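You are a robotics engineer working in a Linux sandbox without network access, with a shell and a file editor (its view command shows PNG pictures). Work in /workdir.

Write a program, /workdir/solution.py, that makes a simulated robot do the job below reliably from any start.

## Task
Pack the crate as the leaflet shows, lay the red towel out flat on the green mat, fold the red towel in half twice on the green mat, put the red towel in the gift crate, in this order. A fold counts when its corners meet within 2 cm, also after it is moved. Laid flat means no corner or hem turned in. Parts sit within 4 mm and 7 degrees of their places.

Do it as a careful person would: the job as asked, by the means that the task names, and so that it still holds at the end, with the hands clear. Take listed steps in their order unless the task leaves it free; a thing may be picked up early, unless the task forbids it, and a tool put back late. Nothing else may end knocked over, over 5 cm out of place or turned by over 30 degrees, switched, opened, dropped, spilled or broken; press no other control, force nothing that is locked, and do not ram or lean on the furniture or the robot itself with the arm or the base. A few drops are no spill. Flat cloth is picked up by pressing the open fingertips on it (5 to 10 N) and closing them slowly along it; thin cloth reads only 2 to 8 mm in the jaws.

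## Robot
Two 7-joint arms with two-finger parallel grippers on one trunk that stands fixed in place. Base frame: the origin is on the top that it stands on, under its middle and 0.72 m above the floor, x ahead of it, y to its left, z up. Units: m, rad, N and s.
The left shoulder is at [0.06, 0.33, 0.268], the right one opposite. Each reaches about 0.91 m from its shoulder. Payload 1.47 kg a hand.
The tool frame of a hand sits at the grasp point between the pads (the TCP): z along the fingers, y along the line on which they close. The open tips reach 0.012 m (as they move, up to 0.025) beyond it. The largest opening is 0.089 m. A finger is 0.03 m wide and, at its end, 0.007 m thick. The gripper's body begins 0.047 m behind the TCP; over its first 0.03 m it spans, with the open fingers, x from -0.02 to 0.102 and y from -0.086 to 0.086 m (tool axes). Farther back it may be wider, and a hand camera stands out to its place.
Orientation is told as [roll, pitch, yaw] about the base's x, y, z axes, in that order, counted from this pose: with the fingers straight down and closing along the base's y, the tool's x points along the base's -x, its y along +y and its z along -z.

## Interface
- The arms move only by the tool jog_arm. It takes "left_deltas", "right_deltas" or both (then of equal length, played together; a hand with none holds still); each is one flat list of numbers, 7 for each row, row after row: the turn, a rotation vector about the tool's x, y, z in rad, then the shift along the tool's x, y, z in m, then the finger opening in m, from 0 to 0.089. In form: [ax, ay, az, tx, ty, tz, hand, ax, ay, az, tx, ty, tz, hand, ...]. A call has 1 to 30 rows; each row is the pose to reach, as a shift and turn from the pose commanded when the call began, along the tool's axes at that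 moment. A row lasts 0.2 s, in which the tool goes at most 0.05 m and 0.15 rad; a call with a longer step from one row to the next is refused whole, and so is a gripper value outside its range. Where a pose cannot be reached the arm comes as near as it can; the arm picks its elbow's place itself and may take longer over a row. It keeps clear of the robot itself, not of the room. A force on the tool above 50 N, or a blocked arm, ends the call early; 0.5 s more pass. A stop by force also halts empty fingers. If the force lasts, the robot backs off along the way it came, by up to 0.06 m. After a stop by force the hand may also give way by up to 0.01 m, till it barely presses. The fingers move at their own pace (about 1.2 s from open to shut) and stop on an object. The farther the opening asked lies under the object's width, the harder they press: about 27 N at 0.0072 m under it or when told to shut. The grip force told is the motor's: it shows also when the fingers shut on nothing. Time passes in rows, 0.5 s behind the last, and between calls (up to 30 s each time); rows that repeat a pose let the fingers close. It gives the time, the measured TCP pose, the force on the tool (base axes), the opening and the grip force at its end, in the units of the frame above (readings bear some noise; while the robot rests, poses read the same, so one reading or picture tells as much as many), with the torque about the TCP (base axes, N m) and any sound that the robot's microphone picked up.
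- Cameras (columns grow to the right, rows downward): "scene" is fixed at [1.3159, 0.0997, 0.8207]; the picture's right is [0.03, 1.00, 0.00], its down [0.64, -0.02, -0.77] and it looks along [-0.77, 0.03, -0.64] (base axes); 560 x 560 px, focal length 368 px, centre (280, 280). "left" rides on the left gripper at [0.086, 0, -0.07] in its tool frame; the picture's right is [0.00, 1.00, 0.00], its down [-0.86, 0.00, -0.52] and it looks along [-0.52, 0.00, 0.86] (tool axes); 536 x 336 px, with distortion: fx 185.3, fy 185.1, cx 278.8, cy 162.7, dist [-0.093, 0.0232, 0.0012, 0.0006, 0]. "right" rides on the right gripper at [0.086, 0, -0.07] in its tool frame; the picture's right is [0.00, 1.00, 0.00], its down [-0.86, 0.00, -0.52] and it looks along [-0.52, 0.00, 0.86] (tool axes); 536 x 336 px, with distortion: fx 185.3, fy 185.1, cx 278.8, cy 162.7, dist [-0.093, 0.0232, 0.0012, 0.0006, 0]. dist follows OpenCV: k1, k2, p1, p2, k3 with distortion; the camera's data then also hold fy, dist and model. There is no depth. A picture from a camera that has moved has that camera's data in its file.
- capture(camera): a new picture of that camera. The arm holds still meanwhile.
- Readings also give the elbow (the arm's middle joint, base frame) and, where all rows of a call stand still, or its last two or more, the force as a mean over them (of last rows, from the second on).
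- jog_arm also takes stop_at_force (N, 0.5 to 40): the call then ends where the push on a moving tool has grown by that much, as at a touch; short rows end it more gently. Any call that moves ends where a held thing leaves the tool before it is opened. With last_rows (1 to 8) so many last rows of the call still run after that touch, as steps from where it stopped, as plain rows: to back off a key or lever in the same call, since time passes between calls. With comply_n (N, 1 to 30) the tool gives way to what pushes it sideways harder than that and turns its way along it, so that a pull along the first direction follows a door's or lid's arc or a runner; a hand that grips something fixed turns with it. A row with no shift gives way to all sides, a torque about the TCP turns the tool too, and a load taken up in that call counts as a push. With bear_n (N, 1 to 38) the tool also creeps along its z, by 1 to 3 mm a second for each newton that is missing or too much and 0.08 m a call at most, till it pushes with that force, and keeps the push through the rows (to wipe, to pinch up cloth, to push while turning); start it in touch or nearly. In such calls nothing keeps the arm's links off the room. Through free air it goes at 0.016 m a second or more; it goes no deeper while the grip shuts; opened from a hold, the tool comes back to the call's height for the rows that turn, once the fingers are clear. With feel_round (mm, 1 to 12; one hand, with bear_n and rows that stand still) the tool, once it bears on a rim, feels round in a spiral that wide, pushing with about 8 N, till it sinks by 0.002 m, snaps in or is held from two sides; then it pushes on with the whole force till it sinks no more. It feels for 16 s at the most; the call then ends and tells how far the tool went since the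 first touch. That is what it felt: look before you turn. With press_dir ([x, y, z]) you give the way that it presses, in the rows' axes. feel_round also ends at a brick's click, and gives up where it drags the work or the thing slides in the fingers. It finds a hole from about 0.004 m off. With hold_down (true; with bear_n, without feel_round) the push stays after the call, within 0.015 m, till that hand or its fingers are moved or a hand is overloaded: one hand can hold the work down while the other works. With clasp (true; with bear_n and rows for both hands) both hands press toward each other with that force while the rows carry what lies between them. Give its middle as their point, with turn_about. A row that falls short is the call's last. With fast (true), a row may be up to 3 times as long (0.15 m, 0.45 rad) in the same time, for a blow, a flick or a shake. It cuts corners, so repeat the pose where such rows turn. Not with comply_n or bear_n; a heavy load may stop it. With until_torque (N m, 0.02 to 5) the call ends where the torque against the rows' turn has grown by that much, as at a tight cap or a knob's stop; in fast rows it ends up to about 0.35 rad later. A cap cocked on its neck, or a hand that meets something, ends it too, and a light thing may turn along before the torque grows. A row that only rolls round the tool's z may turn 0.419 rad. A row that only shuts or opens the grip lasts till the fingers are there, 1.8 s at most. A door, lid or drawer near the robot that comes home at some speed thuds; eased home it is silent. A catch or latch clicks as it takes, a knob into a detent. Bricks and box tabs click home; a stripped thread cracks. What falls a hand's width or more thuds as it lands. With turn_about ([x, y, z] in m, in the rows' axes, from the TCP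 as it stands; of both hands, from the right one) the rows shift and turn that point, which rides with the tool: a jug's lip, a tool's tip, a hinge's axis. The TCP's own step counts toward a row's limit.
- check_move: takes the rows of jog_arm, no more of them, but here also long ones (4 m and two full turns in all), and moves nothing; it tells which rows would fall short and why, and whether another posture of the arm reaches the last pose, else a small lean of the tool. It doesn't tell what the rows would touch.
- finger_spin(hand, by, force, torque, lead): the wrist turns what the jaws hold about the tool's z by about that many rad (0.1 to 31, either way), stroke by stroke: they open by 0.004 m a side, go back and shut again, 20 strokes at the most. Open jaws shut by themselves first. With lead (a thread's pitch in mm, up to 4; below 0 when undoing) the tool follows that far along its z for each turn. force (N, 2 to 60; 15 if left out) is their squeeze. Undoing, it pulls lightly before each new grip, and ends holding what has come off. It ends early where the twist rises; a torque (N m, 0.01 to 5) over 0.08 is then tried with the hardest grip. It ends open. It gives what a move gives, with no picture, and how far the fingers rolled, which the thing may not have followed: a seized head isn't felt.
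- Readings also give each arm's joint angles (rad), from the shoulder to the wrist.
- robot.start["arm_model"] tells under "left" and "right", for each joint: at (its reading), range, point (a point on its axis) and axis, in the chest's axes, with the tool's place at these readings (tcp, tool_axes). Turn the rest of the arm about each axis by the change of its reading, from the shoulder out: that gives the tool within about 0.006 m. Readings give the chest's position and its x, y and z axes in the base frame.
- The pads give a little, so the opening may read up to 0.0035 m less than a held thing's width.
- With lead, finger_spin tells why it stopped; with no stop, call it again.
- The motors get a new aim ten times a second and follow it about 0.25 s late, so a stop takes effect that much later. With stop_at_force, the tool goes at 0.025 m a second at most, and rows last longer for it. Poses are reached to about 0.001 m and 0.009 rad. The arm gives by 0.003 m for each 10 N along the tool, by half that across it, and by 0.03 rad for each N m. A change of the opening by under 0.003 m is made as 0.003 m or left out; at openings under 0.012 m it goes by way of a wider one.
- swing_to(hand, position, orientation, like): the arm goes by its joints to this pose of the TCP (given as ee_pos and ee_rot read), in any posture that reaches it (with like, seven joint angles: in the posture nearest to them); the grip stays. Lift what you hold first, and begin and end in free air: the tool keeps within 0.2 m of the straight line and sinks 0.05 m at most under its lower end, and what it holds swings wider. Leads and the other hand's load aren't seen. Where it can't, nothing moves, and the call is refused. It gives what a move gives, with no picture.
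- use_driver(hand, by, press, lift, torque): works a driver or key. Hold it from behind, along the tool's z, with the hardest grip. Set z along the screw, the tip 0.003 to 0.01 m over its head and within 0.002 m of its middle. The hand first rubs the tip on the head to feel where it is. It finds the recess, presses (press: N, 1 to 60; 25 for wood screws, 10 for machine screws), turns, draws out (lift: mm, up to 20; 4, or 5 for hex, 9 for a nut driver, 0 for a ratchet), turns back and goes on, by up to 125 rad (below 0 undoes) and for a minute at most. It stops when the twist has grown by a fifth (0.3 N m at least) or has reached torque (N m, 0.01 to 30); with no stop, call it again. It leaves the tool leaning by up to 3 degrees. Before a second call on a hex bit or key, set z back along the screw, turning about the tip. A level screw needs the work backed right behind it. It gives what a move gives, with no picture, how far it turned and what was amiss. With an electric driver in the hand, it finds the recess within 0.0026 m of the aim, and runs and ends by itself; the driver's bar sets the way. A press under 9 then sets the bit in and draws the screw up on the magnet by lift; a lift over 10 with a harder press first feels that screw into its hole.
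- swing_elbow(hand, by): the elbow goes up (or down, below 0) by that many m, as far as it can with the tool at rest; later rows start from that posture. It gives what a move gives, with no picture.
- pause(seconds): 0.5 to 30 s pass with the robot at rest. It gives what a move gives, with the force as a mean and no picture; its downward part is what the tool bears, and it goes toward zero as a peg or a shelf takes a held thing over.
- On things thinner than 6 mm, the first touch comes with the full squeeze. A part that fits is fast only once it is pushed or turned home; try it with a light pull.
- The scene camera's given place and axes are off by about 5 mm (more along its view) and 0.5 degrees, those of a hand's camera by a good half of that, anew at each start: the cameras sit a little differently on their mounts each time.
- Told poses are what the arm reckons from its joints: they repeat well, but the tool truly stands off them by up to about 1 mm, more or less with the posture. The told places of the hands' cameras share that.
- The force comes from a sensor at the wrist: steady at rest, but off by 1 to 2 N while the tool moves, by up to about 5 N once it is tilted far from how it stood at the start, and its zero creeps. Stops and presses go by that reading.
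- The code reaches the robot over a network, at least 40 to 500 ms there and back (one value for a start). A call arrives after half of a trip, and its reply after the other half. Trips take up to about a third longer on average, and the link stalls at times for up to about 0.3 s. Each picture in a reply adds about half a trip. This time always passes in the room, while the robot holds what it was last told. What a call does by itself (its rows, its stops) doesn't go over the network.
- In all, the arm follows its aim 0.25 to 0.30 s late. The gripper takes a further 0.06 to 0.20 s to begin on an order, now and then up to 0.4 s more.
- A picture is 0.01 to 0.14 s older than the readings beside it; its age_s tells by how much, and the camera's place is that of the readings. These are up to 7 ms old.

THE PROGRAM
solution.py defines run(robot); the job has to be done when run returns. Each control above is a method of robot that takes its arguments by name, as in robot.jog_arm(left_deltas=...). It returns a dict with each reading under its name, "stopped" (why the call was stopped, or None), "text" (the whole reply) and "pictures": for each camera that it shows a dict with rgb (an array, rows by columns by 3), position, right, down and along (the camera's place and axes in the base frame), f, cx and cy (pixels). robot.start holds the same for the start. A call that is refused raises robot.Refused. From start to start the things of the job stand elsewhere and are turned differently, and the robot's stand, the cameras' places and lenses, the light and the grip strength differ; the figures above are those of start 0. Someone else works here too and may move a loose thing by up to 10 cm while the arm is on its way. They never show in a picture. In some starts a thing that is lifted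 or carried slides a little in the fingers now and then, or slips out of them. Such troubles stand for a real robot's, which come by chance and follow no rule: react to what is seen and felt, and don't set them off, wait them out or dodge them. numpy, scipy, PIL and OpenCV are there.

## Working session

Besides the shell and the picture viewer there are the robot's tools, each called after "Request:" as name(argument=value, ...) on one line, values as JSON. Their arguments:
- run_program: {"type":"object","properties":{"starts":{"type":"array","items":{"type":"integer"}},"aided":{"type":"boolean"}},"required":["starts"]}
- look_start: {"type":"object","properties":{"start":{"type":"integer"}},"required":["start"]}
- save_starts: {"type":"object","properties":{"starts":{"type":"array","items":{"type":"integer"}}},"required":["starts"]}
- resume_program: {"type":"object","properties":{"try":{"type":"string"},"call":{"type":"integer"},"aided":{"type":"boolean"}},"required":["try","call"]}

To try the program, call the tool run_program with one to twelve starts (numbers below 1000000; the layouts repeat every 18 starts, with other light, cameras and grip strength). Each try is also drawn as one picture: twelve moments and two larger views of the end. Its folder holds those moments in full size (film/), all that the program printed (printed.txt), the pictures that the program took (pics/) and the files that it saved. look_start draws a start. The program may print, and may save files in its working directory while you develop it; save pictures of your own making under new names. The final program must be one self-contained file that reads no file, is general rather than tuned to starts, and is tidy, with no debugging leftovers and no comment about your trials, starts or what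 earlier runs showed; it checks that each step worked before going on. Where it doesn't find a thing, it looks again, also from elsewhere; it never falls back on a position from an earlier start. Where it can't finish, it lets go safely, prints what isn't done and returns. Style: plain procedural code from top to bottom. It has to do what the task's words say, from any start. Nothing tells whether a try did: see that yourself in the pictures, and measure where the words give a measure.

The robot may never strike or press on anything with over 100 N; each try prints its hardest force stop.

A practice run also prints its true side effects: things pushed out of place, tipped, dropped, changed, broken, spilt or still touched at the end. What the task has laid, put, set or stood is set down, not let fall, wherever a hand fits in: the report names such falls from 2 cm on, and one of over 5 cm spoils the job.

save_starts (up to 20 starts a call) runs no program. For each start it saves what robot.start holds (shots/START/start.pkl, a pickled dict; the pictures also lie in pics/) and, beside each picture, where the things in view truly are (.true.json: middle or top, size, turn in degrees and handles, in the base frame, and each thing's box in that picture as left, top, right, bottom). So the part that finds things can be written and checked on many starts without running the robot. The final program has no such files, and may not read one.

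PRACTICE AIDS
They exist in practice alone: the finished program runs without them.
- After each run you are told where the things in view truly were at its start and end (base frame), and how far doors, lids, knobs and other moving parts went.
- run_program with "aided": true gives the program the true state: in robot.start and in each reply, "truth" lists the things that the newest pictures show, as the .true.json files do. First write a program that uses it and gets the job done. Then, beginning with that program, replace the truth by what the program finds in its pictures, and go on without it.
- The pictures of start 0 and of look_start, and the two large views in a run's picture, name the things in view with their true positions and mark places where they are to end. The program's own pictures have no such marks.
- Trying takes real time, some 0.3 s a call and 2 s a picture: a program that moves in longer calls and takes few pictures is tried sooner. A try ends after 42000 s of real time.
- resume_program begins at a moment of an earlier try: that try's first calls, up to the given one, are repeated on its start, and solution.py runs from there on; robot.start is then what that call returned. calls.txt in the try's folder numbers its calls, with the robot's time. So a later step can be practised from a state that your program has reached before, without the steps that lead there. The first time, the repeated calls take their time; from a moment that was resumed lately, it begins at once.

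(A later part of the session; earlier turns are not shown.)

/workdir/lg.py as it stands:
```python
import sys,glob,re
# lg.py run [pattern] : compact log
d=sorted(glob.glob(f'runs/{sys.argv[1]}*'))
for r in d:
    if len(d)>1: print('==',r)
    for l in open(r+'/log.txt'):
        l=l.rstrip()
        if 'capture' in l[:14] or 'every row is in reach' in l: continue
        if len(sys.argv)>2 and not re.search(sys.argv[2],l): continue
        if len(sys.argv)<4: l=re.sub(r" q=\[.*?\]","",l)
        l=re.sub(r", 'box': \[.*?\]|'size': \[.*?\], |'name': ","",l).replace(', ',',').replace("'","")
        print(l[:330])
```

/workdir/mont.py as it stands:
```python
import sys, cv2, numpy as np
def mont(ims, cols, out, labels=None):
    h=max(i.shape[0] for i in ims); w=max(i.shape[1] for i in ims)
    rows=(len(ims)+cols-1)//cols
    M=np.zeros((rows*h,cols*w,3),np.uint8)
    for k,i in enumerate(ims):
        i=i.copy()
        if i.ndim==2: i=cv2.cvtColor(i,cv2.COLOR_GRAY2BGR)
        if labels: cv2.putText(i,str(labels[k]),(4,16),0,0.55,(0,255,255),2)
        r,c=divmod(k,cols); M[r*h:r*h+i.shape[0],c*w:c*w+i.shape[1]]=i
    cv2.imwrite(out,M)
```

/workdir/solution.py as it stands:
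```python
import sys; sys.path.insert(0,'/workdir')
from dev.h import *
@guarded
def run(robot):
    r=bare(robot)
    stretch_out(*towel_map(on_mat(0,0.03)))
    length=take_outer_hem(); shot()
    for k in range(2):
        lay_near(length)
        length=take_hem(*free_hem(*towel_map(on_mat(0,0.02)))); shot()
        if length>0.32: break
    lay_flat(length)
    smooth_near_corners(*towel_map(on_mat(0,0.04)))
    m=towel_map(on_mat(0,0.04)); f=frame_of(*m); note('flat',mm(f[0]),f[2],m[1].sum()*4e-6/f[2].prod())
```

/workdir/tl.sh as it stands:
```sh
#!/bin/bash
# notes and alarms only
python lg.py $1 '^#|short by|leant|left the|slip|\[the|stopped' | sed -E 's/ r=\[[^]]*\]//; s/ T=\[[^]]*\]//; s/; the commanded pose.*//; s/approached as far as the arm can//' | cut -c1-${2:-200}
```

```bash
cd /workdir && cat src/b_vision.py src/c_things.py
```

```text
# ---------------------------------------------------------------- pictures

# Each colour: its range of hue in degrees, its least saturation, and weights on red, green and
# blue that make it stand out from the table.
COLOURS = {
    "wood": ((24, 44), 0.36, (1.0, 0.0, 0.0)),
    "green": ((105, 175), 0.12, (-1.0, 1.0, 0.0)),
    "blue": ((190, 240), 0.1, (-1.0, 0.0, 1.0)),
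    "yellow": ((38, 62), 0.48, (0.0, 1.0, -1.2)),
    "pink": ((325, 360), 0.11, (1.0, -1.0, 0.0)),
    "purple": ((255, 310), 0.1, (0.0, -1.0, 1.0)),
    "white": ((0, 360), 0.0, (0.0, 0.0, 0.7)),
    "red": ((342, 376), 0.45, (1.0, -1.0, 0.0)),
}


def prepared(picture, hand):
    rgb = (np.asarray(picture["rgb"]) * state["gains"][hand]).astype(np.float32)
    hsv = cv2.cvtColor(cv2.GaussianBlur(rgb, (0, 0), 0.7) / 255, cv2.COLOR_RGB2HSV)
    fingers = (hsv[..., 2] < 0.27) & (hsv[..., 1] * hsv[..., 2] < 0.075)
    fingers[:172] = False
    fingers[274:] = True
    fingers = cv2.morphologyEx(fingers.astype(np.uint8), cv2.MORPH_OPEN, np.ones((3, 3)))
    return {"hand": hand, "raw": picture, "rgb": rgb, "hsv": hsv,
            "free": cv2.dilate(fingers, np.ones((7, 7))) == 0,
            "told": (np.array(picture["position"]),
                     np.array([picture["right"], picture["down"], picture["along"]]).T),
            "focal": np.array([picture["f"], picture.get("fy", picture["f"])]),
            "centre": np.array([picture["cx"], picture["cy"]]), "dist": np.array(picture["dist"])}


def look(hand):
    return prepared(state["robot"].capture(camera=hand)["pictures"][hand], hand)


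def viewpoint(eye, yaw, tilt):
    """The pose that puts the camera at eye, with the fingers tipped by tilt toward its side."""
    axes = tool_axes(yaw, -tilt * along(yaw))
    return eye - axes @ CAMERA_AT, axes


def camera(picture):
    """The camera's place and axes, corrected for how it really sits on its mount."""
    (place, axes), mount = picture["told"], state["mount"][picture["hand"]]
    return place + axes @ mount[:3], axes @ turn(mount[3:])


def project(picture, points):
    place, axes = camera(picture)
    seen = (points - place) @ axes
    x, y = (seen[..., k] / np.maximum(seen[..., 2], 1e-3) for k in (0, 1))
    k1, k2, p1, p2, k3 = picture["dist"]
    r2 = x * x + y * y
    gain = 1 + r2 * (k1 + r2 * (k2 + r2 * k3))
    bent = np.stack([x * gain + 2 * p1 * x * y + p2 * (r2 + 2 * x * x),
                     y * gain + 2 * p2 * x * y + p1 * (r2 + 2 * y * y)], -1)
    return np.clip(picture["centre"] + picture["focal"] * bent, -5000, 5000)


def sample(image, pixels, border=cv2.BORDER_CONSTANT):
    flat = pixels.reshape(len(pixels), -1, 2).astype(np.float32)
    values = cv2.remap(image.astype(np.float32), flat, None, cv2.INTER_LINEAR, borderMode=border)
    return values.reshape(pixels.shape[:-1] + image.shape[2:])


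def coloured(picture, colour):
    (low, high), least, _ = COLOURS[colour]
    hue, saturation, value = np.moveaxis(picture["hsv"], -1, 0)
    return ((hue - low) % 360 < high - low) & (saturation > least) & (value > 0.18)


def contrast(picture, colour):
    return picture["rgb"] @ np.array(COLOURS[colour][2], np.float32)


# ---------------------------------------------------------------- a rough search from above

CELL = 0.005


def grid(centre, reach, cell=CELL):
    steps = np.arange(-reach, reach + cell / 2, cell)
    return np.stack([*np.meshgrid(centre[0] + steps, centre[1] + steps, indexing="ij"),
                     np.zeros((len(steps), len(steps)))], -1)


def votes(pictures, colour, heights, cells, ignore=None):
    """For each cell, the share of the views that show the colour at these heights above it."""
    hits, views = 0.0, 0.0
    for picture in pictures:
        free = picture["free"] & ~ignore(picture) if ignore else picture["free"]
        layers = np.dstack([coloured(picture, colour) & free, free])
        for z in heights:
            seen = sample(layers, project(picture, cells + z * UP))
            hits, views = hits + seen[..., 0], views + seen[..., 1]
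    return hits / np.maximum(views, 1.3 * len(heights))


def search(layer, cells, size, yaws, count=1, margin=0.006):
    """The best (score, [x, y, yaw]) of a rectangle, or of a disc, that is full inside and empty around."""
    offsets = grid((0, 0), norm(size) / 2 + 0.035)
    scores = []
    for yaw in yaws:
        local = offsets @ turn(yaw * UP)
        beyond = (np.max(np.abs(local[..., :2]) - np.array(size) / 2, -1) if len(size) == 2
                  else np.linalg.norm(local, axis=-1) - size[0] / 2)
        inside, around = beyond < 0.002, (beyond > margin) & (beyond < margin + 0.014)
        kernels = [inside / inside.sum() - side / side.sum()
                   for side in (around & (local[..., 1] > 0), around & (local[..., 1] < 0))]
        scores.append(np.min([cv2.filter2D(layer.astype(float), -1, kernel) for kernel in kernels], 0))
    best, which = np.max(scores, 0), np.argmax(scores, 0)
    found = []
    for _ in range(count):
        index = np.unravel_index(np.argmax(best), best.shape)
        found.append((best[index], np.r_[cells[index][:2], yaws[which[index]]]))
        best[np.linalg.norm(cells - cells[index], axis=-1) < 0.045] = -1
    return found


# ---------------------------------------------------------------- fitting outlines to pictures

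def edge(start, end, face, other, spacing, least=1):
    """Samples (point, half length, face normal, face normal) of the edge between two faces."""
    start, end = np.array(start, float), np.array(end, float)
    count = max(least, round(norm(end - start) / spacing))
    step = (end - start) / count
    return [(start + (k + 0.5) * step, 0.35 * step, face, other) for k in range(count)]


def prism(corners, low, high, spacing):
    """The edges of an upright convex solid; its corners go round counter-clockwise."""
    corners = [at_height(corner, 0) for corner in corners]
    edges, least = [], 4 if len(corners) == 4 else 1
    for before, a, b in zip(corners[-1:] + corners, corners, corners[1:] + corners):
        side, last_side = unit(np.cross(b - a, UP)), unit(np.cross(a - before, UP))
        edges += edge(a + high * UP, b + high * UP, UP, side, spacing, least)
        edges += edge(a + low * UP, b + low * UP, -UP, side, spacing, least)
        edges += edge(a + low * UP, a + high * UP, side, last_side, spacing)
    return np.array(edges)


def rectangle(length, width):
    return [np.array([x * length, y * width]) / 2 for x, y in ((1, 1), (-1, 1), (-1, -1), (1, -1))]


def level_frame(place):
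    return at_height(place, 0), turn(place[2] * UP)


def find_edges(picture, outline, frame, colour, reach):
    """Which samples of the outline are in view and found, and where and across what they lie."""
    origin, axes = frame
    points, half, face, other = (outline[:, k] @ axes.T for k in range(4))
    points = points + origin
    sight = camera(picture)[0] - points
    on_outline = (((sight * face).sum(1) > 0) != ((sight * other).sum(1) > 0)) | (face == other).all(1)
    pixels = project(picture, points)
    tangent = project(picture, points + half) - pixels
    normal = tangent[:, ::-1] * [-1, 1] / (np.linalg.norm(tangent, axis=1, keepdims=True) + 1e-9)
    outward = project(picture, points + 1e-4 * (face + other)) - pixels
    normal *= np.sign((normal * outward).sum(1, keepdims=True))
    across = np.arange(-reach - 1.5, reach + 1.6, 0.25)
    patch = (pixels[:, None, None] + across[:, None, None] * normal[:, None, None]
             + np.linspace(-1, 1, 5)[:, None] * tangent[:, None, None])
    profile = sample(contrast(picture, colour), patch, cv2.BORDER_REPLICATE).mean(2)
    fall = -4 * ndimage.gaussian_filter1d(profile, 2.5, axis=1, order=1)
    peak = np.argmax(fall[:, 6:-6], 1) + 6
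    a, b, c = (fall[np.arange(len(peak)), peak + k] for k in (-1, 0, 1))
    offset = across[peak] + 0.125 * np.clip((a - c) / np.minimum(a - 2 * b + c, -1e-6), -2, 2)
    in_view = on_outline & (sample(picture["free"], pixels[:, None] + [[-3, -3], [3, 3]]).min(1) > 0.9)
    found = in_view & (b >= np.maximum(a, c)) & (b > 3.5)
    return in_view, found, pixels + offset[:, None] * normal, normal, np.minimum(b / 14, 1)


def fit(pictures, outline, colour, guess, reaches=(4, 2.5, 1.5), frame=level_frame, calibrate=False):
    """Moves a guess till the outline lies on the pictures' edges; also gives the share that does.

    With calibrate, the seat of the camera on its mount is found along with it.
    """
    hand, count = pictures[0]["hand"], len(guess)
    values = np.r_[guess, state["mount"][hand] if calibrate else []]
    stiffness = np.r_[[150.0, 150.0, 15.0][:count], [100.0] * 3, [60.0] * 3][:len(values)]

    def misses(trial, edges, expected=None):
        if calibrate:
            state["mount"][hand] = trial[count:].copy()
        origin, axes = frame(trial[:count])
        gaps = [((project(picture, origin + outline[found, 0] @ axes.T) - pixels[found])
                 * normal[found]).sum(1) * (1 if expected is None else weight[found])
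                for picture, (_, found, pixels, normal, weight) in zip(pictures, edges)]
        return np.concatenate(gaps if expected is None else gaps + [(trial - expected) * stiffness])

    for reach in reaches:
        edges = [find_edges(picture, outline, frame(values[:count]), colour, reach)
                 for picture in pictures]
        expected = np.r_[values[:count], np.zeros(6)][:len(values)]
        values = least_squares(misses, values, args=(edges, expected), loss="soft_l1",
                               f_scale=0.15 * reach, x_scale=1e-3, max_nfev=12).x
        gaps = misses(values, edges)
    in_view = sum(seen[0].sum() for seen in edges)
    return values[:count], (np.abs(gaps) < 0.6 * reaches[-1]).sum() / max(in_view, 8)


def best_fit(pictures, outline, colour, guesses, reaches=(4, 2.5, 1.5)):
    return max((fit(pictures, outline, colour, guess, reaches) for guess in guesses),
               key=lambda result: result[1])
# ---------------------------------------------------------------- the things of the job

# The crate in its own frame: x across it, y from the back with the pocket to the front.
RIM, FLOOR, WALL = 0.0415, 0.005, 0.0056
HALF_WIDTH, HALF_DEPTH = 0.1178, 0.1347
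GROOVE, RIB = 0.0054, 0.0058
SIDE_GROOVES_Y, BACK_GROOVES_X = -0.0559, 0.039
POCKET_HALF_WIDTH, POCKET_Y = 0.0288, -0.1431

MAT_SIZE, MAT_TOP, MAT_GREEN = (0.456, 0.346), 0.003, np.array([0.68, 1.0, 0.79])
RACK_TOP, BOARD_THICKNESS, TIN_WIDTH = 0.006, 0.004, 0.053

# Boards: colour, length and height. Tins: colour and height.
BOARDS = {"long divider": ("blue", 0.234, 0.05), "first short divider": ("yellow", 0.088, 0.05),
          "second short divider": ("yellow", 0.088, 0.05), "greeting board": ("white", 0.056, 0.085)}
DIVIDERS = list(BOARDS)[:3]
TINS = {"tea tin": ("green", 0.070), "candle tin": ("pink", 0.062), "cocoa tin": ("purple", 0.066)}

# Where the leaflet puts them: x, y and yaw in the crate's frame. A short divider's notch is ahead.
CELLS_X, CELLS_Y = 0.0794, -0.0963
PLACES = {"long divider": (0.0, SIDE_GROOVES_Y, 0.0),
          "first short divider": (-BACK_GROOVES_X, -0.0899, np.pi / 2),
          "second short divider": (BACK_GROOVES_X, -0.0899, np.pi / 2),
          "tea tin": (CELLS_X, CELLS_Y, 0.0), "candle tin": (0.0, CELLS_Y, 0.0),
          "cocoa tin": (-CELLS_X, CELLS_Y, 0.0), "greeting board": (0.0, POCKET_Y, 0.0)}


def crate_outline():
    """The edges of the light top of the crate's walls, ribs and pocket."""
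    edges = []

    def add(start, end, outward, spacing=0.018):
        outward = at_height(outward, 0)
        edges.extend(edge(at_height(start, RIM), at_height(end, RIM), outward, outward, spacing))

    x, y, groove_y = HALF_WIDTH, HALF_DEPTH, SIDE_GROOVES_Y
    for side in (-1, 1):
        add((side * x, 0.005 - y), (side * x, groove_y - 0.012), (-side, 0))
        add((side * x, groove_y + 0.012), (side * x, y - 0.005), (-side, 0))
        add((side * (x + WALL), -y), (side * (x + WALL), y), (side, 0))
        add((side * (x - 0.005), -y), (side * (BACK_GROOVES_X + 0.012), -y), (0, 1))
        add((side * x, -y - WALL), (side * (POCKET_HALF_WIDTH + 0.008), -y - WALL), (0, -1))
        add((side * POCKET_HALF_WIDTH, -y - WALL), (side * POCKET_HALF_WIDTH, -y - 2 * WALL), (-side, 0))
        add((-POCKET_HALF_WIDTH, POCKET_Y + side * WALL / 2), (POCKET_HALF_WIDTH, POCKET_Y + side * WALL / 2),
            (0, -side), 0.01)
        for rib in (-1, 1):
            for off, facing in ((rib * GROOVE / 2, -rib), (rib * (GROOVE / 2 + RIB), rib)):
                add((side * x, groove_y + off), (side * (x - RIB), groove_y + off), (0, facing))
                add((side * BACK_GROOVES_X + off, -y), (side * BACK_GROOVES_X + off, RIB - y), (facing, 0))
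    add((0.012 - BACK_GROOVES_X, -y), (BACK_GROOVES_X - 0.012, -y), (0, 1))
    add((0.005 - x, y), (x - 0.005, y), (0, -1))
    add((-x, y + WALL), (x, y + WALL), (0, 1))
    return np.array(edges)


def board_outline(name, foot):
    _, length, height = BOARDS[name]
    return prism(rectangle(length, BOARD_THICKNESS), foot, foot + height, 0.008)


def tin_outline(name, foot):
    corners = [TIN_WIDTH / 2 * along(angle) for angle in np.radians(np.arange(0, 360, 10))]
    return prism(corners, foot, foot + TINS[name][1], 0.012)


def mat_outline():
    return prism(rectangle(*MAT_SIZE), 0.0, MAT_TOP, 0.02)


def shifted(place, x, y, yaw=0.0):
    """A place (x, y, yaw) that is given in the frame of another."""
    return np.r_[(at_height(place, 0) + turn(place[2] * UP) @ [x, y, 0])[:2], place[2] + yaw]


def mat_pixels(picture):
    corners = [at_height(shifted(state["mat"], *corner), MAT_TOP) for corner in rectangle(*MAT_SIZE)]
    rim = [a + share * (b - a) for a, b in zip(corners, corners[1:] + corners) for share in np.arange(0, 1, 0.05)]
    mask = np.zeros(picture["free"].shape, np.uint8)
    cv2.fillPoly(mask, [project(picture, np.array(rim)).astype(np.int32)], 1)
    return cv2.dilate(mask, np.ones((7, 7))) > 0


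# ---------------------------------------------------------------- finding them

WORK_AREA = ((0.35, 0.05), 0.85)
HALF_TURN = np.radians(np.arange(0, 180, 3))


def spot_mat(pictures):
    cells = grid(*WORK_AREA)
    layer = votes(pictures, "green", [MAT_TOP], cells) + votes(pictures, "red", [MAT_TOP], cells)
    score, guess = search(layer, cells, MAT_SIZE, HALF_TURN)[0]
    return fit(pictures, mat_outline(), "green", guess, (6, 4, 3))[0] if score > 0.5 else None


def balance_colours(pictures):
    """Takes each camera's colour cast out of its pictures, with the mat's green as the measure."""
    for hand in HANDS:
        greens = [picture["rgb"][mat_pixels(picture) & coloured(picture, "green")]
                  for picture in pictures if picture["hand"] == hand]
        if sum(map(len, greens)) > 2000:
            green = np.median(np.concatenate(greens), 0)
            state["gains"][hand] = state["gains"][hand] * MAT_GREEN * green[1] / green
    return [prepared(picture["raw"], picture["hand"]) for picture in pictures]


def spot_crate(pictures, area=WORK_AREA):
    cells = grid(*area)
    size = (2 * (HALF_WIDTH + WALL), 2 * (HALF_DEPTH + WALL))
    score, guess = search(votes(pictures, "wood", [RIM], cells), cells, size, HALF_TURN)[0]
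    state["score"] = score
    return guess if score > 0.3 else None


def spot_tin(pictures, name, area=WORK_AREA):
    colour, height = TINS[name]
    cells = grid(*area)
    layer = votes(pictures, colour, [height], cells, mat_pixels if colour == "green" else None)
    score, guess = search(layer, cells, (TIN_WIDTH,), [0.0])[0]
    state["score"] = score
    return guess if score > 0.35 else None


def spot_boards(pictures, name, area=WORK_AREA, yaws=HALF_TURN, count=1):
    colour, length, height = BOARDS[name]
    cells = grid(*area)
    layer = votes(pictures, colour, RACK_TOP + height * np.array([0.4, 0.6, 0.8]), cells)
    found = search(layer, cells, (length, 0.01), yaws, count, margin=0.01)
    state["score"] = [f[0] for f in found]
    return [guess for score, guess in found if score > 0.2]
```

```bash
cd /workdir && cat src/d_pack.py; echo -------; cat runs/025_start1/solution.py
```

```text
# ---------------------------------------------------------------- looking round

LOOK_HEIGHT, CARRY_HEIGHT = 0.34, 0.19


def look_round(bearings):
    pictures = []
    for hand, angles in bearings.items():
        for bearing in np.radians(angles):
            place = at_height(shoulder(hand) + 0.4 * along(bearing), LOOK_HEIGHT)
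            travel(hand, place, tool_axes(bearing + np.pi, 0.6 * along(bearing)), LOOK_HEIGHT, OPEN)
            pictures.append(look(hand))
    return pictures


def park(hand):
    bearing = np.radians(15 if hand == "left" else -15)
    travel(hand, at_height(shoulder(hand) + 0.33 * along(bearing), SAFE_HEIGHT),
           tool_axes(bearing + np.pi), SAFE_HEIGHT)


def stand_by(hand):
    """Waits beside the mat, past the leaflet, from where the hand can go down on a straight way."""
    bearing = heading(at_height(state["mat"], 0) - shoulder(hand)) + (0.4 if hand == "left" else -0.4)
    place = at_height(shoulder(hand) + 0.5 * along(bearing), SAFE_HEIGHT)
    travel(hand, place, tool_axes(bearing + np.pi), min(aim(hand)[0][2] + 0.1, SAFE_HEIGHT))


def views_round(hand, place, z, height):
    """Pictures of a place from its four sides, as far as the arm reaches them."""
    yaws = sorted(place[2] + np.pi / 2 * np.arange(4),
                  key=lambda yaw: (yaw - heading(at_height(place, 0) - shoulder(hand))) % (2 * np.pi))
    pictures = []
    for yaw, eye_z, aside in zip(yaws, z + np.array([0.0, 0.03, -0.02, 0.01]), (0.05, -0.05, 0.05, -0.05)):
        view = viewpoint(at_height(place, eye_z) + aside * along(yaw + np.pi / 2), yaw, 0.35)
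        if wrist_turn(hand, view[0], yaw) < 2.7 and can_reach(hand, *view):
            travel(hand, *view, height, OPEN)
            pictures.append(look(hand))
    return pictures


def survey(start):
    """Looks over the table with both hands, finds the mat, and gives the pictures."""
    pictures = [prepared(start["pictures"][hand], hand) for hand in HANDS]
    pictures += look_round({"right": [20]})
    park("right")
    pictures += look_round({"left": [-30, 15, 60, 105]})
    mat = spot_mat(pictures)
    if mat is None:
        raise Trouble("the green mat was not found")
    mat[2] += np.pi * (along(mat[2] - np.pi / 2)[:2] @ mat[:2] < 0)
    state["mat"] = mat
    return balance_colours(pictures)


def measure_crate(hand, guess):
    """Finds which way round the crate stands and, on its edges, how the hand's camera sits."""
    pictures = views_round(hand, guess, 0.25, 0.15)
    outline = crate_outline()
    guesses = [shifted(guess, 0, y, yaw) for yaw in (0, np.pi) for y in (-0.012, 0, 0.012)]
    place = best_fit(pictures[:1], outline, "wood", guesses, (9, 5, 3, 2))[0]
    place = fit(pictures, outline, "wood", place, (9, 7))[0]
    place = fit(pictures, outline, "wood", place, (8, 6, 4), calibrate=True)[0]
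    place = best_fit(pictures, outline, "wood", [place, shifted(place, 0, 0, np.pi)], (2, 1.5))[0]
    place, share = fit(pictures, outline, "wood", place, (3, 2, 1.5), calibrate=True)
    note("crate", place, share, state["mount"][hand] * 1e3, len(pictures))
    if share < 0.6:
        raise Trouble("the crate was not found")
    state["crate"] = place


# ---------------------------------------------------------------- boards

GRIP_DEPTH = 0.002      # of the grasp point under a board's top edge
PLAY = 0.00075          # of a board in its slot, to each side


def grip_offset(name):
    """How far from a board's middle it is taken, so that its near end stays in the camera's view."""
    return max(0.0, BOARDS[name][1] / 2 - 0.092)


def refine_board(pictures, name, guess):
    guesses = [shifted(guess, x, 0) for x in (0, -0.01, 0.01)]
    place, share = best_fit(pictures, board_outline(name, RACK_TOP), BOARDS[name][0], guesses, (7, 4, 2.5, 1.5))
    note(name, place, share)
    return place


def measure_boards(hand, guess):
    """Looks at the rack from close by. Each place's yaw points to the short dividers' notches."""
    pictures = views_round(hand, guess, 0.26, CARRY_HEIGHT)
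    area = (guess, 0.25)
    long = refine_board(pictures, "long divider", spot_boards(pictures, "long divider", area)[0])
    shorts = [refine_board(pictures, "first short divider", place)
              for place in spot_boards(pictures, "first short divider", area, [long[2]], 2)]
    for place in shorts:
        notch = [np.array([[at_height(shifted(place, x, 0), z) for z in (0.012, 0.018, 0.024)]])
                 for x in (0.034, -0.034)]
        ahead, behind = (sum(sample(contrast(picture, "yellow"), project(picture, points)).sum()
                             for picture in pictures) for points in notch)
        note("notch", ahead, behind)
        place[2] += np.pi * (ahead > behind)
    middle = np.r_[np.mean(shorts, 0)[:2], shorts[0][2]]
    greeting = refine_board(pictures, "greeting board", shifted(middle, 0.11, 0, np.pi / 2))
    state["places"].update(zip(BOARDS, (long, *shorts, greeting)))


def place_in_crate(name):
    return shifted(state["crate"], *PLACES[name])


def follow_crate(hand):
    """Measures the crate from where the hand is; if it has been moved, finds it again from above."""
    picture = look(hand)
    place, share = fit([picture], crate_outline(), "wood", state["crate"], (7, 5, 3, 2, 1.5))
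    note("crate", place * 1e3, round(share, 2))
    if share > 0.5:
        state["crate"] = place
        return picture
    raise Trouble("the crate was lost")


def board_yaws(hand, name):
    """The yaws for taking a board and for putting it in that turn the wrist least."""
    source, goal = state["places"][name], place_in_crate(name)
    pairs = [(source[2] + a, goal[2] + b) for a in (0, np.pi) for b in (0, np.pi) if a == b or "short" not in name]
    return min(pairs, key=lambda pair: max(wrist_turn(hand, at_height(place, 0), yaw)
                                           for place, yaw in zip((source, goal), pair)))


def take_board(hand, name, yaw):
    colour, _, height = BOARDS[name]
    top, place = RACK_TOP + height, state["places"][name]
    travel(hand, at_height(place, top + 0.045) - grip_offset(name) * along(yaw), tool_axes(yaw),
           CARRY_HEIGHT, 0.025)
    place, share = fit([look(hand)], board_outline(name, RACK_TOP), colour, place, (4, 2.5, 1.5))
    note(name, place, share)
    yaw += wrap(place[2] - yaw, np.pi)
    move(hand, at_height(place, top + 0.03) - grip_offset(name) * along(yaw), tool_axes(yaw))
    if descend(hand, top - GRIP_DEPTH, 4.0):
        raise Trouble(f"the fingers met something at the {name}")
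    set_fingers(hand, 0.0)


def held_frame(picture):
    """The frame of a held board's top, from the place of its middle along the tool's x."""
    axes = picture["told"][1] @ CAMERA_AXES.T
    place = picture["told"][0] - axes @ CAMERA_AT

    def frame(hold):
        return place + axes @ [hold[0], 0, -GRIP_DEPTH], axes @ DOWN_POSE
    return frame


def grip_pose(place, hold, z):
    """The hand's pose that brings the middle of a held board over a place (x, y, yaw)."""
    return at_height(place, z) + hold * along(place[2]), tool_axes(place[2])


def entering(gaps, softness):
    """The chance of each end to enter its slot, for a board that is off by (along, across, skew)."""
    ends = np.array([-1, 1])
    lengthwise, across = gaps[..., :1] * ends, np.abs(gaps[..., 1:2] + gaps[..., 2:] * ends)
    return expit((PLAY - lengthwise) / softness) * expit((PLAY - across) / softness)


def slide_in(hand, name, place, hold):
    """Lowers a held board to the crate's floor. Each end that catches tells where its slot is not."""
    _, length, height = BOARDS[name]
    foot = height - GRIP_DEPTH
    slots = state["chance"].normal(size=(500, 3)) * [0.0007, 0.0007, 0.0004 if name in DIVIDERS else 0.0001]
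    suits, belief = entering(slots[:, None] - slots, 0.0003).prod(-1), np.ones(len(slots))
    z = aim(hand)[0][2] - 0.006
    for _ in range(25):
        x, y, skew = slots[np.argmax(suits @ belief)]
        play({hand: [(at_height(aim(hand)[0], z + 0.003), aim(hand)[1]),
                     grip_pose(shifted(place, x, y, 2 * skew / length), hold, z + 0.003)]})
        unloaded = wrench(hand)
        descend(hand, FLOOR + foot - 0.004, 1.8, step=0.0015)
        tcp, axes = pose(hand)
        z = tcp[2]
        off = (tcp + axes @ [hold, 0, foot] - at_height(place, 0)) @ turn(place[2] * UP)
        off[2] = wrap(yaw_and_lean(axes)[0] - place[2]) * length / 2
        if z - foot < FLOOR + 0.012:
            note("IN", name, round(z - foot, 4), off * 1e3)
            return True
        move(hand, aim(hand)[0] - 0.002 * UP, step=0.001)
        push, torque = (wrench(hand) - unloaded) @ axes
        if push[2] < -1.0:
            contact = hold - (foot * push[0] - torque[1]) / push[2]
            caught = contact * np.array([-1, 1]) > -0.27 * length
            belief *= (1 - 0.95 * caught * entering(off - slots, 0.00015)).prod(-1)
            note("foot", round(z - foot, 4), off * 1e3, round(push[2], 1), round(contact, 3))
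    return False


def put_board(hand, name, yaw):
    colour, _, height = BOARDS[name]
    hold, z = -grip_offset(name), FLOOR + 0.05 + 0.012 + height - GRIP_DEPTH

    def goal():
        place = place_in_crate(name)
        return np.r_[place[:2], yaw + wrap(place[2] - yaw, np.pi)]

    travel(hand, *grip_pose(goal(), hold, z), CARRY_HEIGHT)
    picture = follow_crate(hand)
    (seen,), share = fit([picture], board_outline(name, -height), colour, [hold], (6, 3, 1.5), held_frame(picture))
    note("hold", round(seen * 1e3, 2), round(share, 2), [(t["centre"], t["tilt"], t["foot_top_z"]) for t in thing(name.replace("first ", "").replace("second ", ""))], pose(hand)[0])
    hold = seen if name in DIVIDERS else hold
    if not slide_in(hand, name, goal(), hold):
        raise Trouble(f"the {name} did not go in")
    set_fingers(hand, 0.012)
    rise(hand, z)


# ---------------------------------------------------------------- tins

TIN_GRIP_DEPTH = 0.004


def leaning(yaw, lean):
    """Fingers down, tipped toward the camera's side, so that the hand's body stays high."""
    return tool_axes(yaw, -lean * along(yaw))


def tin_grip(hand, name):
    """A yaw and lean that reach a tin and keep the open fingers off its neighbours."""
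    place = at_height(state["places"][name], TINS[name][1] - TIN_GRIP_DEPTH)
    others = [at_height(other, place[2]) for key, other in state["places"].items() if key != name]
    out = place - shoulder(hand)

    def cost(grip):
        tips = [place + side * 0.05 * along(grip[0] + np.pi / 2) for side in (-1, 1)]
        room = min([0.075] + [norm(tip - other) for tip in tips for other in others])
        return grip[1] + 0.1 * wrist_turn(hand, place, grip[0]) - 40 * room

    grips = [(heading(out) + np.pi + aside, lean) for aside in np.radians(np.arange(-90, 91, 15))
             for lean in (0.0, 0.2, 0.4, 0.6) if norm(out[:2]) < 0.7 + 0.27 * lean * np.cos(aside)]
    for yaw, lean in sorted(grips, key=cost)[:12]:
        if can_reach(hand, place, leaning(yaw, lean)):
            return yaw, lean
    raise Trouble(f"the {name} is out of reach")


def take_tin(hand, name):
    colour, height = TINS[name]
    yaw, lean = tin_grip(hand, name)
    axes, place = leaning(yaw, lean), state["places"][name]
    travel(hand, at_height(place, height) - 0.07 * axes[:, 2], axes, CARRY_HEIGHT, OPEN)
    picture = look(hand)
    place, share = fit([picture], tin_outline(name, 0.0), colour, place[:2], (14, 8, 4, 2), round_frame)
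    note(name, place, share, yaw, lean, thing(name))
    grip = at_height(place, height - TIN_GRIP_DEPTH)
    move(hand, grip - 0.04 * axes[:, 2], width=0.075)
    if move(hand, grip, step=0.005, stop_at_force=4.0):
        raise Trouble(f"the fingers met something at the {name}")
    set_fingers(hand, TIN_WIDTH - 0.008)
    del state["places"][name]
    return lean


def round_frame(place):
    return at_height(place, 0), np.eye(3)


def put_tin(hand, name, lean):
    colour, height = TINS[name]
    seated = FLOOR + height - TIN_GRIP_DEPTH
    goal = at_height(place_in_crate(name), seated)
    yaws = sorted(state["crate"][2] + np.pi / 2 * np.arange(4), key=lambda yaw: wrist_turn(hand, goal, yaw))
    yaw = next(yaw for yaw in yaws if can_reach(hand, goal, leaning(yaw, lean)))
    axes = leaning(yaw, lean)
    travel(hand, goal + 0.07 * UP, axes, CARRY_HEIGHT)
    picture = follow_crate(hand)
    tcp = held_frame(picture)(np.zeros(3))[0]
    place, share = fit([picture], tin_outline(name, tcp[2] - GRIP_DEPTH + TIN_GRIP_DEPTH - height), colour, tcp[:2], (6, 3, 2), round_frame)
    note(name, "held", (place - tcp[:2]) * 1e3, share, yaw, thing(name))
    goal = at_height(place_in_crate(name), seated)
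    move(hand, goal + 0.06 * UP)
    descend(hand, seated - 0.004, 3.0, step=0.003)
    set_fingers(hand, TIN_WIDTH + 0.006)
    rise(hand, seated + 0.06)
-------
import sys; sys.path.insert(0,'/workdir')
from dev.h import *
def run(robot):
    r=init(robot); h='left'
    P=[prepared(robot.start['pictures'][k],k) for k in HANDS]+look_round({'right':[20]}); park('right')
    P+=look_round({'left':[-30,15,60,105]})
    state['mat']=spot_mat(P); P=balance_colours(P)
    for n in TINS: state['places'][n]=spot_tin(P,n,((0.5,0.0),0.45))
    measure_crate(h,spot_crate(P))
    name='long divider'; g=spot_boards(P,name)[0]; sh=spot_boards(P,'first short divider',(g,0.2),[g[2]],2)
    measure_boards(h,np.r_[(g[:2]+np.mean(sh,0)[:2])/2,g[2]])
    for name in PLACES:
        if name in BOARDS:
            a,b=board_yaws(h,name); take_board(h,name,a); del state['places'][name]; put_board(h,name,b)
        else: put_tin(h,name,take_tin(h,name))
    views_round(h,state['crate'],0.27,0.2)
    pickle.dump({k:state[k] for k in('crate','mount','gains','mat','places')},open('state.pkl','wb'))
    park(h)
```

View /workdir/start0/pics/000_scene.png

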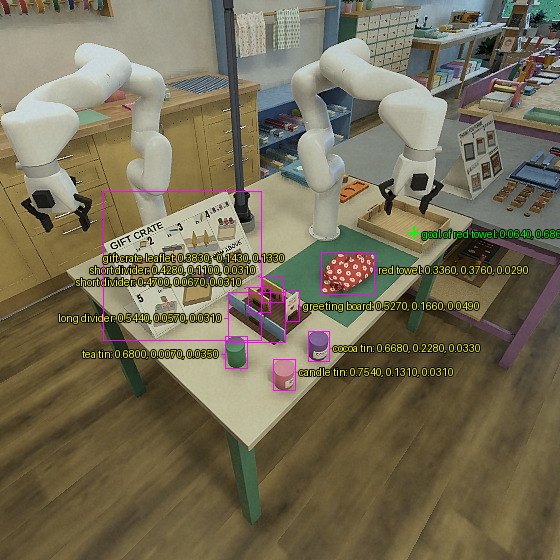

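```bash
cd /workdir && cat runs/042_start4/solution.py; echo ------; cat runs/049_start4/solution.py; echo -----; cat runs/058_start4/solution.py; echo -----; cat runs/060_start4/solution.py; cat crop.py
```

```text
import sys; sys.path.insert(0,'/workdir')
from dev.h import *
@guarded
def run(robot):
    r=resumed(robot)
    pinch('left',M(-0.01,0.128),U,V,0.042); pinch('right',M(-0.01,-0.096),U,V,0.042); shot()
    (pr,ar),(pl,al)=aim('right'),aim('left')
    def go(u,z,lr,ll,step=0.03):
        carry({'right':(M(u,toM(pr)[1],z),tilt(ar,lr)),'left':(M(u,toM(pl)[1],z),tilt(al,ll))},step)
    go(-0.01,0.24,0.6*U,0*U); r.pause(seconds=1.5); shot(); shot('left')
    go(0.02,0.22,0.6*U,0*U); go(-0.03,0.17,0.4*U,0*U,0.015); shot()
    go(-0.19,0.04,-0.3*U,-0.3*U,0.02); shot('left')
    play({h:[(*aim(h),0.025)] for h in HANDS}); carry({h:(aim(h)[0]+0.08*UP,aim(h)[1]) for h in HANDS}); stand_by('right')
    cells,cloth=towel_map('left',M(-0.1,0.02)); note('fold',corners())
------
import sys; sys.path.insert(0,'/workdir')
from dev.h import *
def ext(w): return np.interp(w,[0.015,0.03,0.045,0.06,0.075,0.089],[0.025,0.0247,0.0235,0.0212,0.0172,0.0121])
def sweep(hand,middle,axes,span,end=0.0,shift=np.zeros(3),press=7):
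    tips=lambda w,z: at_height(middle+(span-w)/2*shift,z)-ext(w)*axes[:,2]
    travel(hand,tips(span,0.022),axes,0.12,span); descend(hand,0.015,3,step=0.0015)
    z=(aim(hand)[0]+ext(span)*axes[:,2])[2]
    ws=np.r_[[span]*3,np.linspace(span,end,int((span-end)/0.005)+1)[1:],[end]*2]
    play({hand:[(tips(w,z),axes,w) for w in ws]},bear_n=press); note('swept',hand,opening(hand),force(hand),state['now'][hand+'_grip_force'])
    rise(hand,0.045)
@guarded
def run(robot):
    r=resumed(robot)
    v=0.027
    sweep('left',M(-0.022-0.044,v),tool_axes(rad(-135)),0.06,0.02,-U)
    sweep('left',M(-0.022-0.026,v),tool_axes(rad(-45),-0.25*U),0.05); shot('left')
    sweep('right',M(-0.211,v),tool_axes(rad(135)),0.05); shot()
    (pr,ar),(pl,al)=aim('right'),aim('left')
    def go(v,z,lean,step=0.03):
        carry({'right':(M(toM(pr)[0],v,z),tilt(ar,lean)),'left':(M(toM(pl)[0],v,z),tilt(al,lean))},step)
    go(v,0.12,0*V); go(-0.07,0.19,0*V); r.pause(seconds=1.5); shot(); shot('left')
    go(-0.08,0.16,0*V); go(-0.04,0.115,0.1*V,0.015); shot()
    go(0.06,0.04,0.3*V,0.02); shot('left')
    play({h:[(*aim(h),0.03)] for h in HANDS}); carry({h:(aim(h)[0]+0.08*UP,aim(h)[1]) for h in HANDS}); stand_by('right')
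    cells,cloth=towel_map('left',M(-0.1,0.0)); note('fold',corners())
    travel('left',*viewpoint(M(-0.1,0.02,0.2),rad(-45),0.35),0.12,OPEN); shot('left')
-----
import sys; sys.path.insert(0,'/workdir')
from dev.h import *
@guarded
def run(robot):
    r=resumed(robot); h='left'; k=variant()
    lo=np.array([-0.2131,-0.0495]); hi=np.array([-0.0166,0.0919]); mid=(lo+hi)/2
    shift=np.array([0.385,0.065])-mid
    if k=='B': e,o,inw=np.array([hi[0],lo[1]]),np.array([lo[0],hi[1]]),np.array([-1,1.])
    if k=='C': o,e,inw=np.array([hi[0],lo[1]]),np.array([lo[0],hi[1]]),np.array([1,-1.])
    W=unit(inw[0]*U+inw[1]*V); D=unit(M(*o)-M(*e)); L=0.235
    ax=tool_axes(heading(U-V))
    sweep(h,M(*e)+0.028*W,ax,0.089,0.0); shot(h)
    move(h,M(*e,L+0.06)+0.7*L*D,step=0.02); r.pause(seconds=1); shot(); note(spread())
    far=M(*(o+shift))-0.01*D
    travel(h,far+(L+0.07)*UP,ax,L+0.07); r.pause(seconds=1); shot()
    move(h,far+(L+0.0)*UP,step=0.015); shot()
    move(h,M(*(e+shift),0.036)+0.028*W,step=0.012); shot()
    play({h:[(*aim(h),0.03)]}); rise(h,0.15); note(spread())
    travel('left',*viewpoint(M(0.385,0.06,0.22),rad(-135),0.35),0.12,OPEN); shot('left')
-----
import sys; sys.path.insert(0,'/workdir')
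from dev.h import *
@guarded
def run(robot):
    r=resumed(robot); h='left'
    ax=tool_axes(heading(U+V)+np.pi)
    for p,f in (((0.478,0.02),6),((0.483,0.012),15)):
        travel(h,M(*p,0.08),ax,0.12,0.0); descend(h,0.01,f,step=0.003); note(corners(),force(h)); shot(); rise(h,0.12); r.pause(seconds=2); shot(); note(spread())
    travel('left',*viewpoint(M(0.40,0.06,0.13),rad(-45),0.6),0.12,OPEN); shot('left')
# crop.py run cols [first last]: hand pictures whole, scene pictures cropped to the mat
import sys,glob,cv2,os
if os.path.exists("viz/a.png"): os.remove("viz/a.png")
from mont import mont
d=glob.glob(f'runs/{sys.argv[1]}*')[0]
f=sorted(glob.glob(d+'/pics/*.png'))
if len(sys.argv)>3: f=f[int(sys.argv[3]):(int(sys.argv[4]) if len(sys.argv)>4 else None)]
def get(x):
    a=cv2.imread(x)
    return cv2.resize(a[90:360,160:430],(300,300),interpolation=cv2.INTER_CUBIC) if 'scene' in x else cv2.resize(a[:280,46:490],(400,252),interpolation=cv2.INTER_AREA)
mont([get(x) for x in f],int(sys.argv[2]),'viz/a.png',[os.path.basename(x)[:-4] for x in f]); print(len(f))
```

```bash
cd /workdir && for r in 033 034 035 036 037; do d=$(ls -d runs/${r}_* | head -1); echo "== $d"; cat $d/solution.py | sed -n '3,40p'; done; grep -n "def pinch" -A22 dev/e_towel_old.txt | head -70
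```

```text
== runs/033_start4
@guarded
def run(robot):
    r=packed(robot); state['mount']['left'][:]=0; state['gains']={h:np.ones(3) for h in HANDS}
    hold_out(M(-0.17,0.08,0.34),U+0.1*V,0.33,0.8)
    D=tighten(0.33,0.39)
    hold_out(M(-0.17,0.17,0.3),U+0.2*V,D,1.1); hold_out(M(-0.17,0.17,0.25),U+0.2*V,D,1.1); shot()
    hold_out(M(-0.17,0.0,0.11),U+0.2*V,D,0.6,step=0.02); hold_out(M(-0.17,-0.13,0.11),U+0.2*V,D,0.2,-0.25,step=0.02); shot()
    let_go(); park('right')
    cells,cloth=towel_map('left',M(0.0,0.04)); note('first',corners())
    P=peaks(cells,cloth); note([mm(p[0]) for p in P])
    a=max(P,key=lambda p:p[0]@(V-0.6*U)); b=max(P,key=lambda p:p[0]@(V+0.6*U))
    pinch('left',*b,-U); pinch('right',*a,U); shot('left'); shot('right')
    D=norm(aim('left')[0]-aim('right')[0])
    hold_out(M(-0.16,0.05,0.34),U+0.1*V,0.33,0.8)
    D=tighten(0.33,0.39); shot()
    hold_out(M(-0.16,0.2,0.35),U+0.1*V,D,1.15); hold_out(M(-0.16,0.2,0.28),U+0.1*V,D,1.15); shot()
    hold_out(M(-0.16,-0.03,0.06),U,D,0.3,-0.25,step=0.02); shot()
    hold_out(M(-0.16,-0.075,0.035),U,D,0.1,-0.35,step=0.01); shot()
    let_go(); park('right'); cells,cloth=towel_map('left',M(0.0,0.04)); note('end',corners()); note([mm(p[0]) for p in peaks(cells,cloth)])
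== runs/034_start4
@guarded
def run(robot):
    r=packed(robot); state['mount']['left'][:]=0; state['gains']={h:np.ones(3) for h in HANDS}
    stand_by('right')
    cells,cloth=towel_map('left',M(0.0,0.04)); note('first',corners())
    P=peaks(cells,cloth); note([mm(p[0]) for p in P])
    a=max(P,key=lambda p:p[0]@(V-0.6*U)); b=max(P,key=lambda p:p[0]@(V+0.6*U))
    pinch('left',*b,-U); pinch('right',*a,U); shot('left'); shot('right')
    D=norm(aim('left')[0]-aim('right')[0])
    hold_out(M(-0.16,0.05,0.34),U+0.1*V,0.33,0.8)
    D=tighten(0.33,0.39); shot()
    hold_out(M(-0.16,0.2,0.35),U+0.1*V,D,1.15); hold_out(M(-0.16,0.2,0.28),U+0.1*V,D,1.15); shot()
    hold_out(M(-0.16,-0.03,0.06),U,D,0.3,-0.25,step=0.02); shot()
    hold_out(M(-0.16,-0.075,0.035),U,D,0.1,-0.35,step=0.01); shot()
    let_go(); stand_by('right'); cells,cloth=towel_map('left',M(0.0,0.04)); note('end',corners()); note([mm(p[0]) for p in peaks(cells,cloth)])
== runs/035_start4
@guarded
def run(robot):
    r=packed(robot); state['mount']['left'][:]=0; state['gains']={h:np.ones(3) for h in HANDS}
    move('left',M(0.17,0.04,0.14))
    cells,cloth=towel_map('left',M(0.0,0.04)); note('first',corners())
    P=peaks(cells,cloth); note([mm(p[0]) for p in P])
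    r.pause(seconds=10); shot('left')
    travel('left',M(0.14,0.03,0.05),tool_axes(rad(45),-0.4*V),0.12,OPEN); shot('left')
    travel('right',M(-0.14,-0.2,0.1),tool_axes(rad(45+180)),0.12,OPEN); shot('right')
== runs/036_start4
def stroke(hand,a,b,axes,gap):
    off=-0.025*axes[:,2]+(gap+0.007*abs(axes[2,1])+0.015*abs(axes[2,0]))*UP
    move(hand,a+off+0.05*UP,axes,0.0); move(hand,a+off,step=0.015)
    move(hand,b+off,step=0.01); note('F',force(hand)); move(hand,b+off-0.04*axes[:,2]); shot(hand)
@guarded
def run(robot):
    r=packed(robot); state['mount']['left'][:]=0; state['gains']={h:np.ones(3) for h in HANDS}
    travel('left',M(0.14,0.03,0.15),along_hem('left',(0,-0.3)),0.12,0.0)
    stroke('left',M(0.13,-0.05),M(0.21,-0.115),along_hem('left',(0.1,-0.6)),0.005)
    move('left',M(0.17,0.04,0.14))
    travel('right',M(-0.14,-0.05,0.1),along_hem('right'),0.12,0.0)
    stroke('right',M(-0.14,-0.06),M(-0.215,-0.135),along_hem('right'),0.005)
    stand_by('right')
    cells,cloth=towel_map('left',M(0.0,0.04)); note('end',corners())
== runs/037_start4
@guarded
def run(robot):
    r=resumed(robot)
    travel('left',M(0.14,0.03,0.15),along_hem('left',(0,-0.3)),0.12,0.0)
    stroke('left',M(0.13,-0.064),M(0.195,-0.129),along_hem('left',(0.1,-0.7)),0.004)
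    move('left',M(0.17,0.04,0.14))
    cells,cloth=towel_map('left',M(0.0,0.04)); note('flat',corners())
    pinch('left',M(0.187,0.016),-U,V,inset=0.015); shot('left')
    move('left',M(0.03,0.016,0.15),step=0.02); shot()
    move('left',M(-0.1,0.016,0.11),step=0.02); shot()
    move('left',M(-0.185,0.016,0.04),step=0.02); shot()
    set_fingers('left',0.025); move('left',M(-0.225,0.016,0.038),step=0.01); rise('left',0.15)
    cells,cloth=towel_map('left',M(-0.1,0.02)); note('end',corners())
61:def pinch(hand, middle, inward, toward, span, scoop=0.0, press=7.0):
62-    """Presses the open fingertips on the cloth to both sides of middle and closes them slowly.
63-
64-    With scoop, the hand leans by that much so that the outer finger runs on the mat and sweeps a
65-    hem up against the inner one, which stays in place. The camera is on the side of toward.
66-    """
67-    side = np.cross(inward, UP)
68-    axes = tool_axes(heading(side if side @ toward < 0 else -side), scoop * inward)
69-    middle = middle - 0.022 * scoop * inward
70-    travel(hand, at_height(middle, 0.06), axes, 0.12, span)
71-    descend(hand, 0.034, press)
72-    widths = np.r_[[span] * 4, np.linspace(span, 0, 9)[1:], [0.0] * 3]
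73-    for _ in range(2):
74-        start = at_height(middle, aim(hand)[0][2])
75-        rows = [(start + (scoop > 0) * (span - width) / 2 * inward, axes, width) for width in widths]
76-        if not play({hand: rows}, bear_n=press):
77-            break
78-        widths = widths[widths < opening(hand)]
79-    rise(hand, 0.04)
80-    note("pinched", hand, mm(middle), opening(hand), state["now"][hand + "_grip_force"])
81-    return holds_cloth(hand)
82-
83-
```

```bash
cd /workdir && for s in 2 4 5 1; do echo == $s; ./tl.sh 068_start$s 190 | grep -v "force on the tool ch" | tail -14; done
```

```text
== 2
# crate [0.0359 0.6574 5.4948] 0.9088785046728972 [ 2.5207 -0.798  -3.2279  6.0212 -0.9888  0.0486] 4
# mat [0.2907 0.368  2.3554]
# map ((-39,28,7) (35,-73,1) (-105,45,37) (-176,83,1),0.24,0.069)
# gathered left (-159,73,2) 0.0028 21.5 ((-40,27,7) (35,-73,1) (-102,44,40) (-172,78,24),0.22,0.068)
# lowest (-207,61,437) 0.4347059694195607 ((-203,-23,616) (-204,59,428) (-151,-45,533) (-162,16,880),0.13,0.883)
# taut 0.42982957293371765 ((90,158,207) (-223,91,354) (-43,169,180) (161,266,369),0.26,0.389)
# map ((63,67,1) (-230,-112,35) (-77,97,1) (205,-1,16),0.51,0.061)
# ends (-210,-109,0) [(63,66,2),(-76,97,2),(192,-68,2)]
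# gathered left (-71,67,2) 0.0 18.5 ((63,67,1) (-230,-112,35) (-70,56,1) (205,-1,16),0.48,0.061)
# FAILED Trouble(the left hand did not get hold of the towel) [(run,7),(take_outer_hem,1185),(pinch_tip,1019),(pinch,1008)]
== 4
# crate [0.0354 0.6572 5.495 ] 0.9142857142857143 [ 4.6293  1.6347  7.0605 -0.5267 -0.7448  4.9678] 4
# mat [0.2916 0.3682 2.356 ]
# map ((-116,-1,3) (4,-52,1) (-154,-4,38) (-226,45,1),0.23,0.06)
# gathered left (-192,44,2) 0.0026 28.1 ((-116,4,1) (4,-52,1) (-152,12,43) (-223,43,24),0.21,0.059)
# lowest (-199,61,433) 0.43662398070651137 ((-194,-19,653) (-198,58,430) (-124,-11,534) (-163,13,895),0.12,0.898)
# taut 0.4321349365891921 ((107,228,191) (-211,107,352) (-54,145,217) (149,258,367),0.21,0.389)
# map ((104,108,1) (-214,-112,21) (-66,40,1) (211,30,7),0.44,0.06)
# ends (-211,-109,0) [(-66,37,2),(103,105,2),(110,-94,2)]
# gathered left (-59,7,2) 0.0 13.6 ((98,107,1) (-214,-110,21) (-76,11,11) (210,32,10),0.43,0.06)
# FAILED Trouble(the left hand did not get hold of the towel) [(run,7),(take_outer_hem,1185),(pinch_tip,1019),(pinch,1008)]
== 5
# mat [0.2905 0.3683 2.3546]
# map ((-64,-11,1) (4,-87,1) (-120,-24,34) (-183,40,1),0.23,0.061)
# gathered left (-156,27,2) 0.0116 25.6 ((-64,-11,1) (4,-87,1) (-116,-18,41) (-171,30,29),0.2,0.062)
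# lowest (-240,-9,440) 0.43347798042461166 ((-204,-21,615) (-167,64,379) (-125,-36,472) (-177,4,859),0.14,0.862)
# taut 0.41378496768608863 ((107,251,162) (-222,112,229) (-160,133,303) (166,268,350),0.14,0.387)
# map ((105,150,1) (-231,1,1) (-203,-53,3) (164,-45,1),0.72,0.056)
# ends (-214,-107,0) [(106,148,2),(176,-75,2)]
# gathered left (92,120,2) 0.0017 24.3 ((92,106,1) (-231,1,1) (-203,-53,3) (164,-45,1),0.68,0.055)
# taut 0.4059533975463506 ((205,139,410) (-125,5,295) (-200,8,356) (131,77,203),0.18,0.442)
# towel ((204,138,410) (-124,1,295) (-200,8,356) (131,77,203),0.18,0.442)
# map ((217,1,1) (-126,-42,1) (-148,-153,11) (91,127,1),0.52,0.032)
# hem (95,124,2) (95,124,2) 0.0
# hem (-164,-180,2) (-144,-50,2) 0.13160547101089692
# FAILED TypeError(dev.h.take_hem() argument after * must be an iterable,not NoneType) [(run,10)]
== 1
# crate [0.0354 0.6577 5.4968] 0.9214285714285714 [ 3.9209  1.223  -0.7477 -0.9577  2.5079  3.3353] 4
# mat [0.29   0.3687 2.3562]
# map ((-6,73,1) (129,42,1) (-54,40,44) (-112,74,1),0.22,0.061)
# gathered left (131,77,2) 0.0039 28.1 ((-6,73,1) (132,76,10) (-54,41,41) (-112,74,1),0.2,0.067)
# lowest (-197,-47,572) 0.30559365188923676 ((-209,-7,607) (-173,12,864) (-194,-45,790) (-194,-47,568),0.12,0.91)
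# FAILED Trouble(the towel does not hang from both hands) [(run,6),(stretch_out,1158),(tighten,1049)]
```

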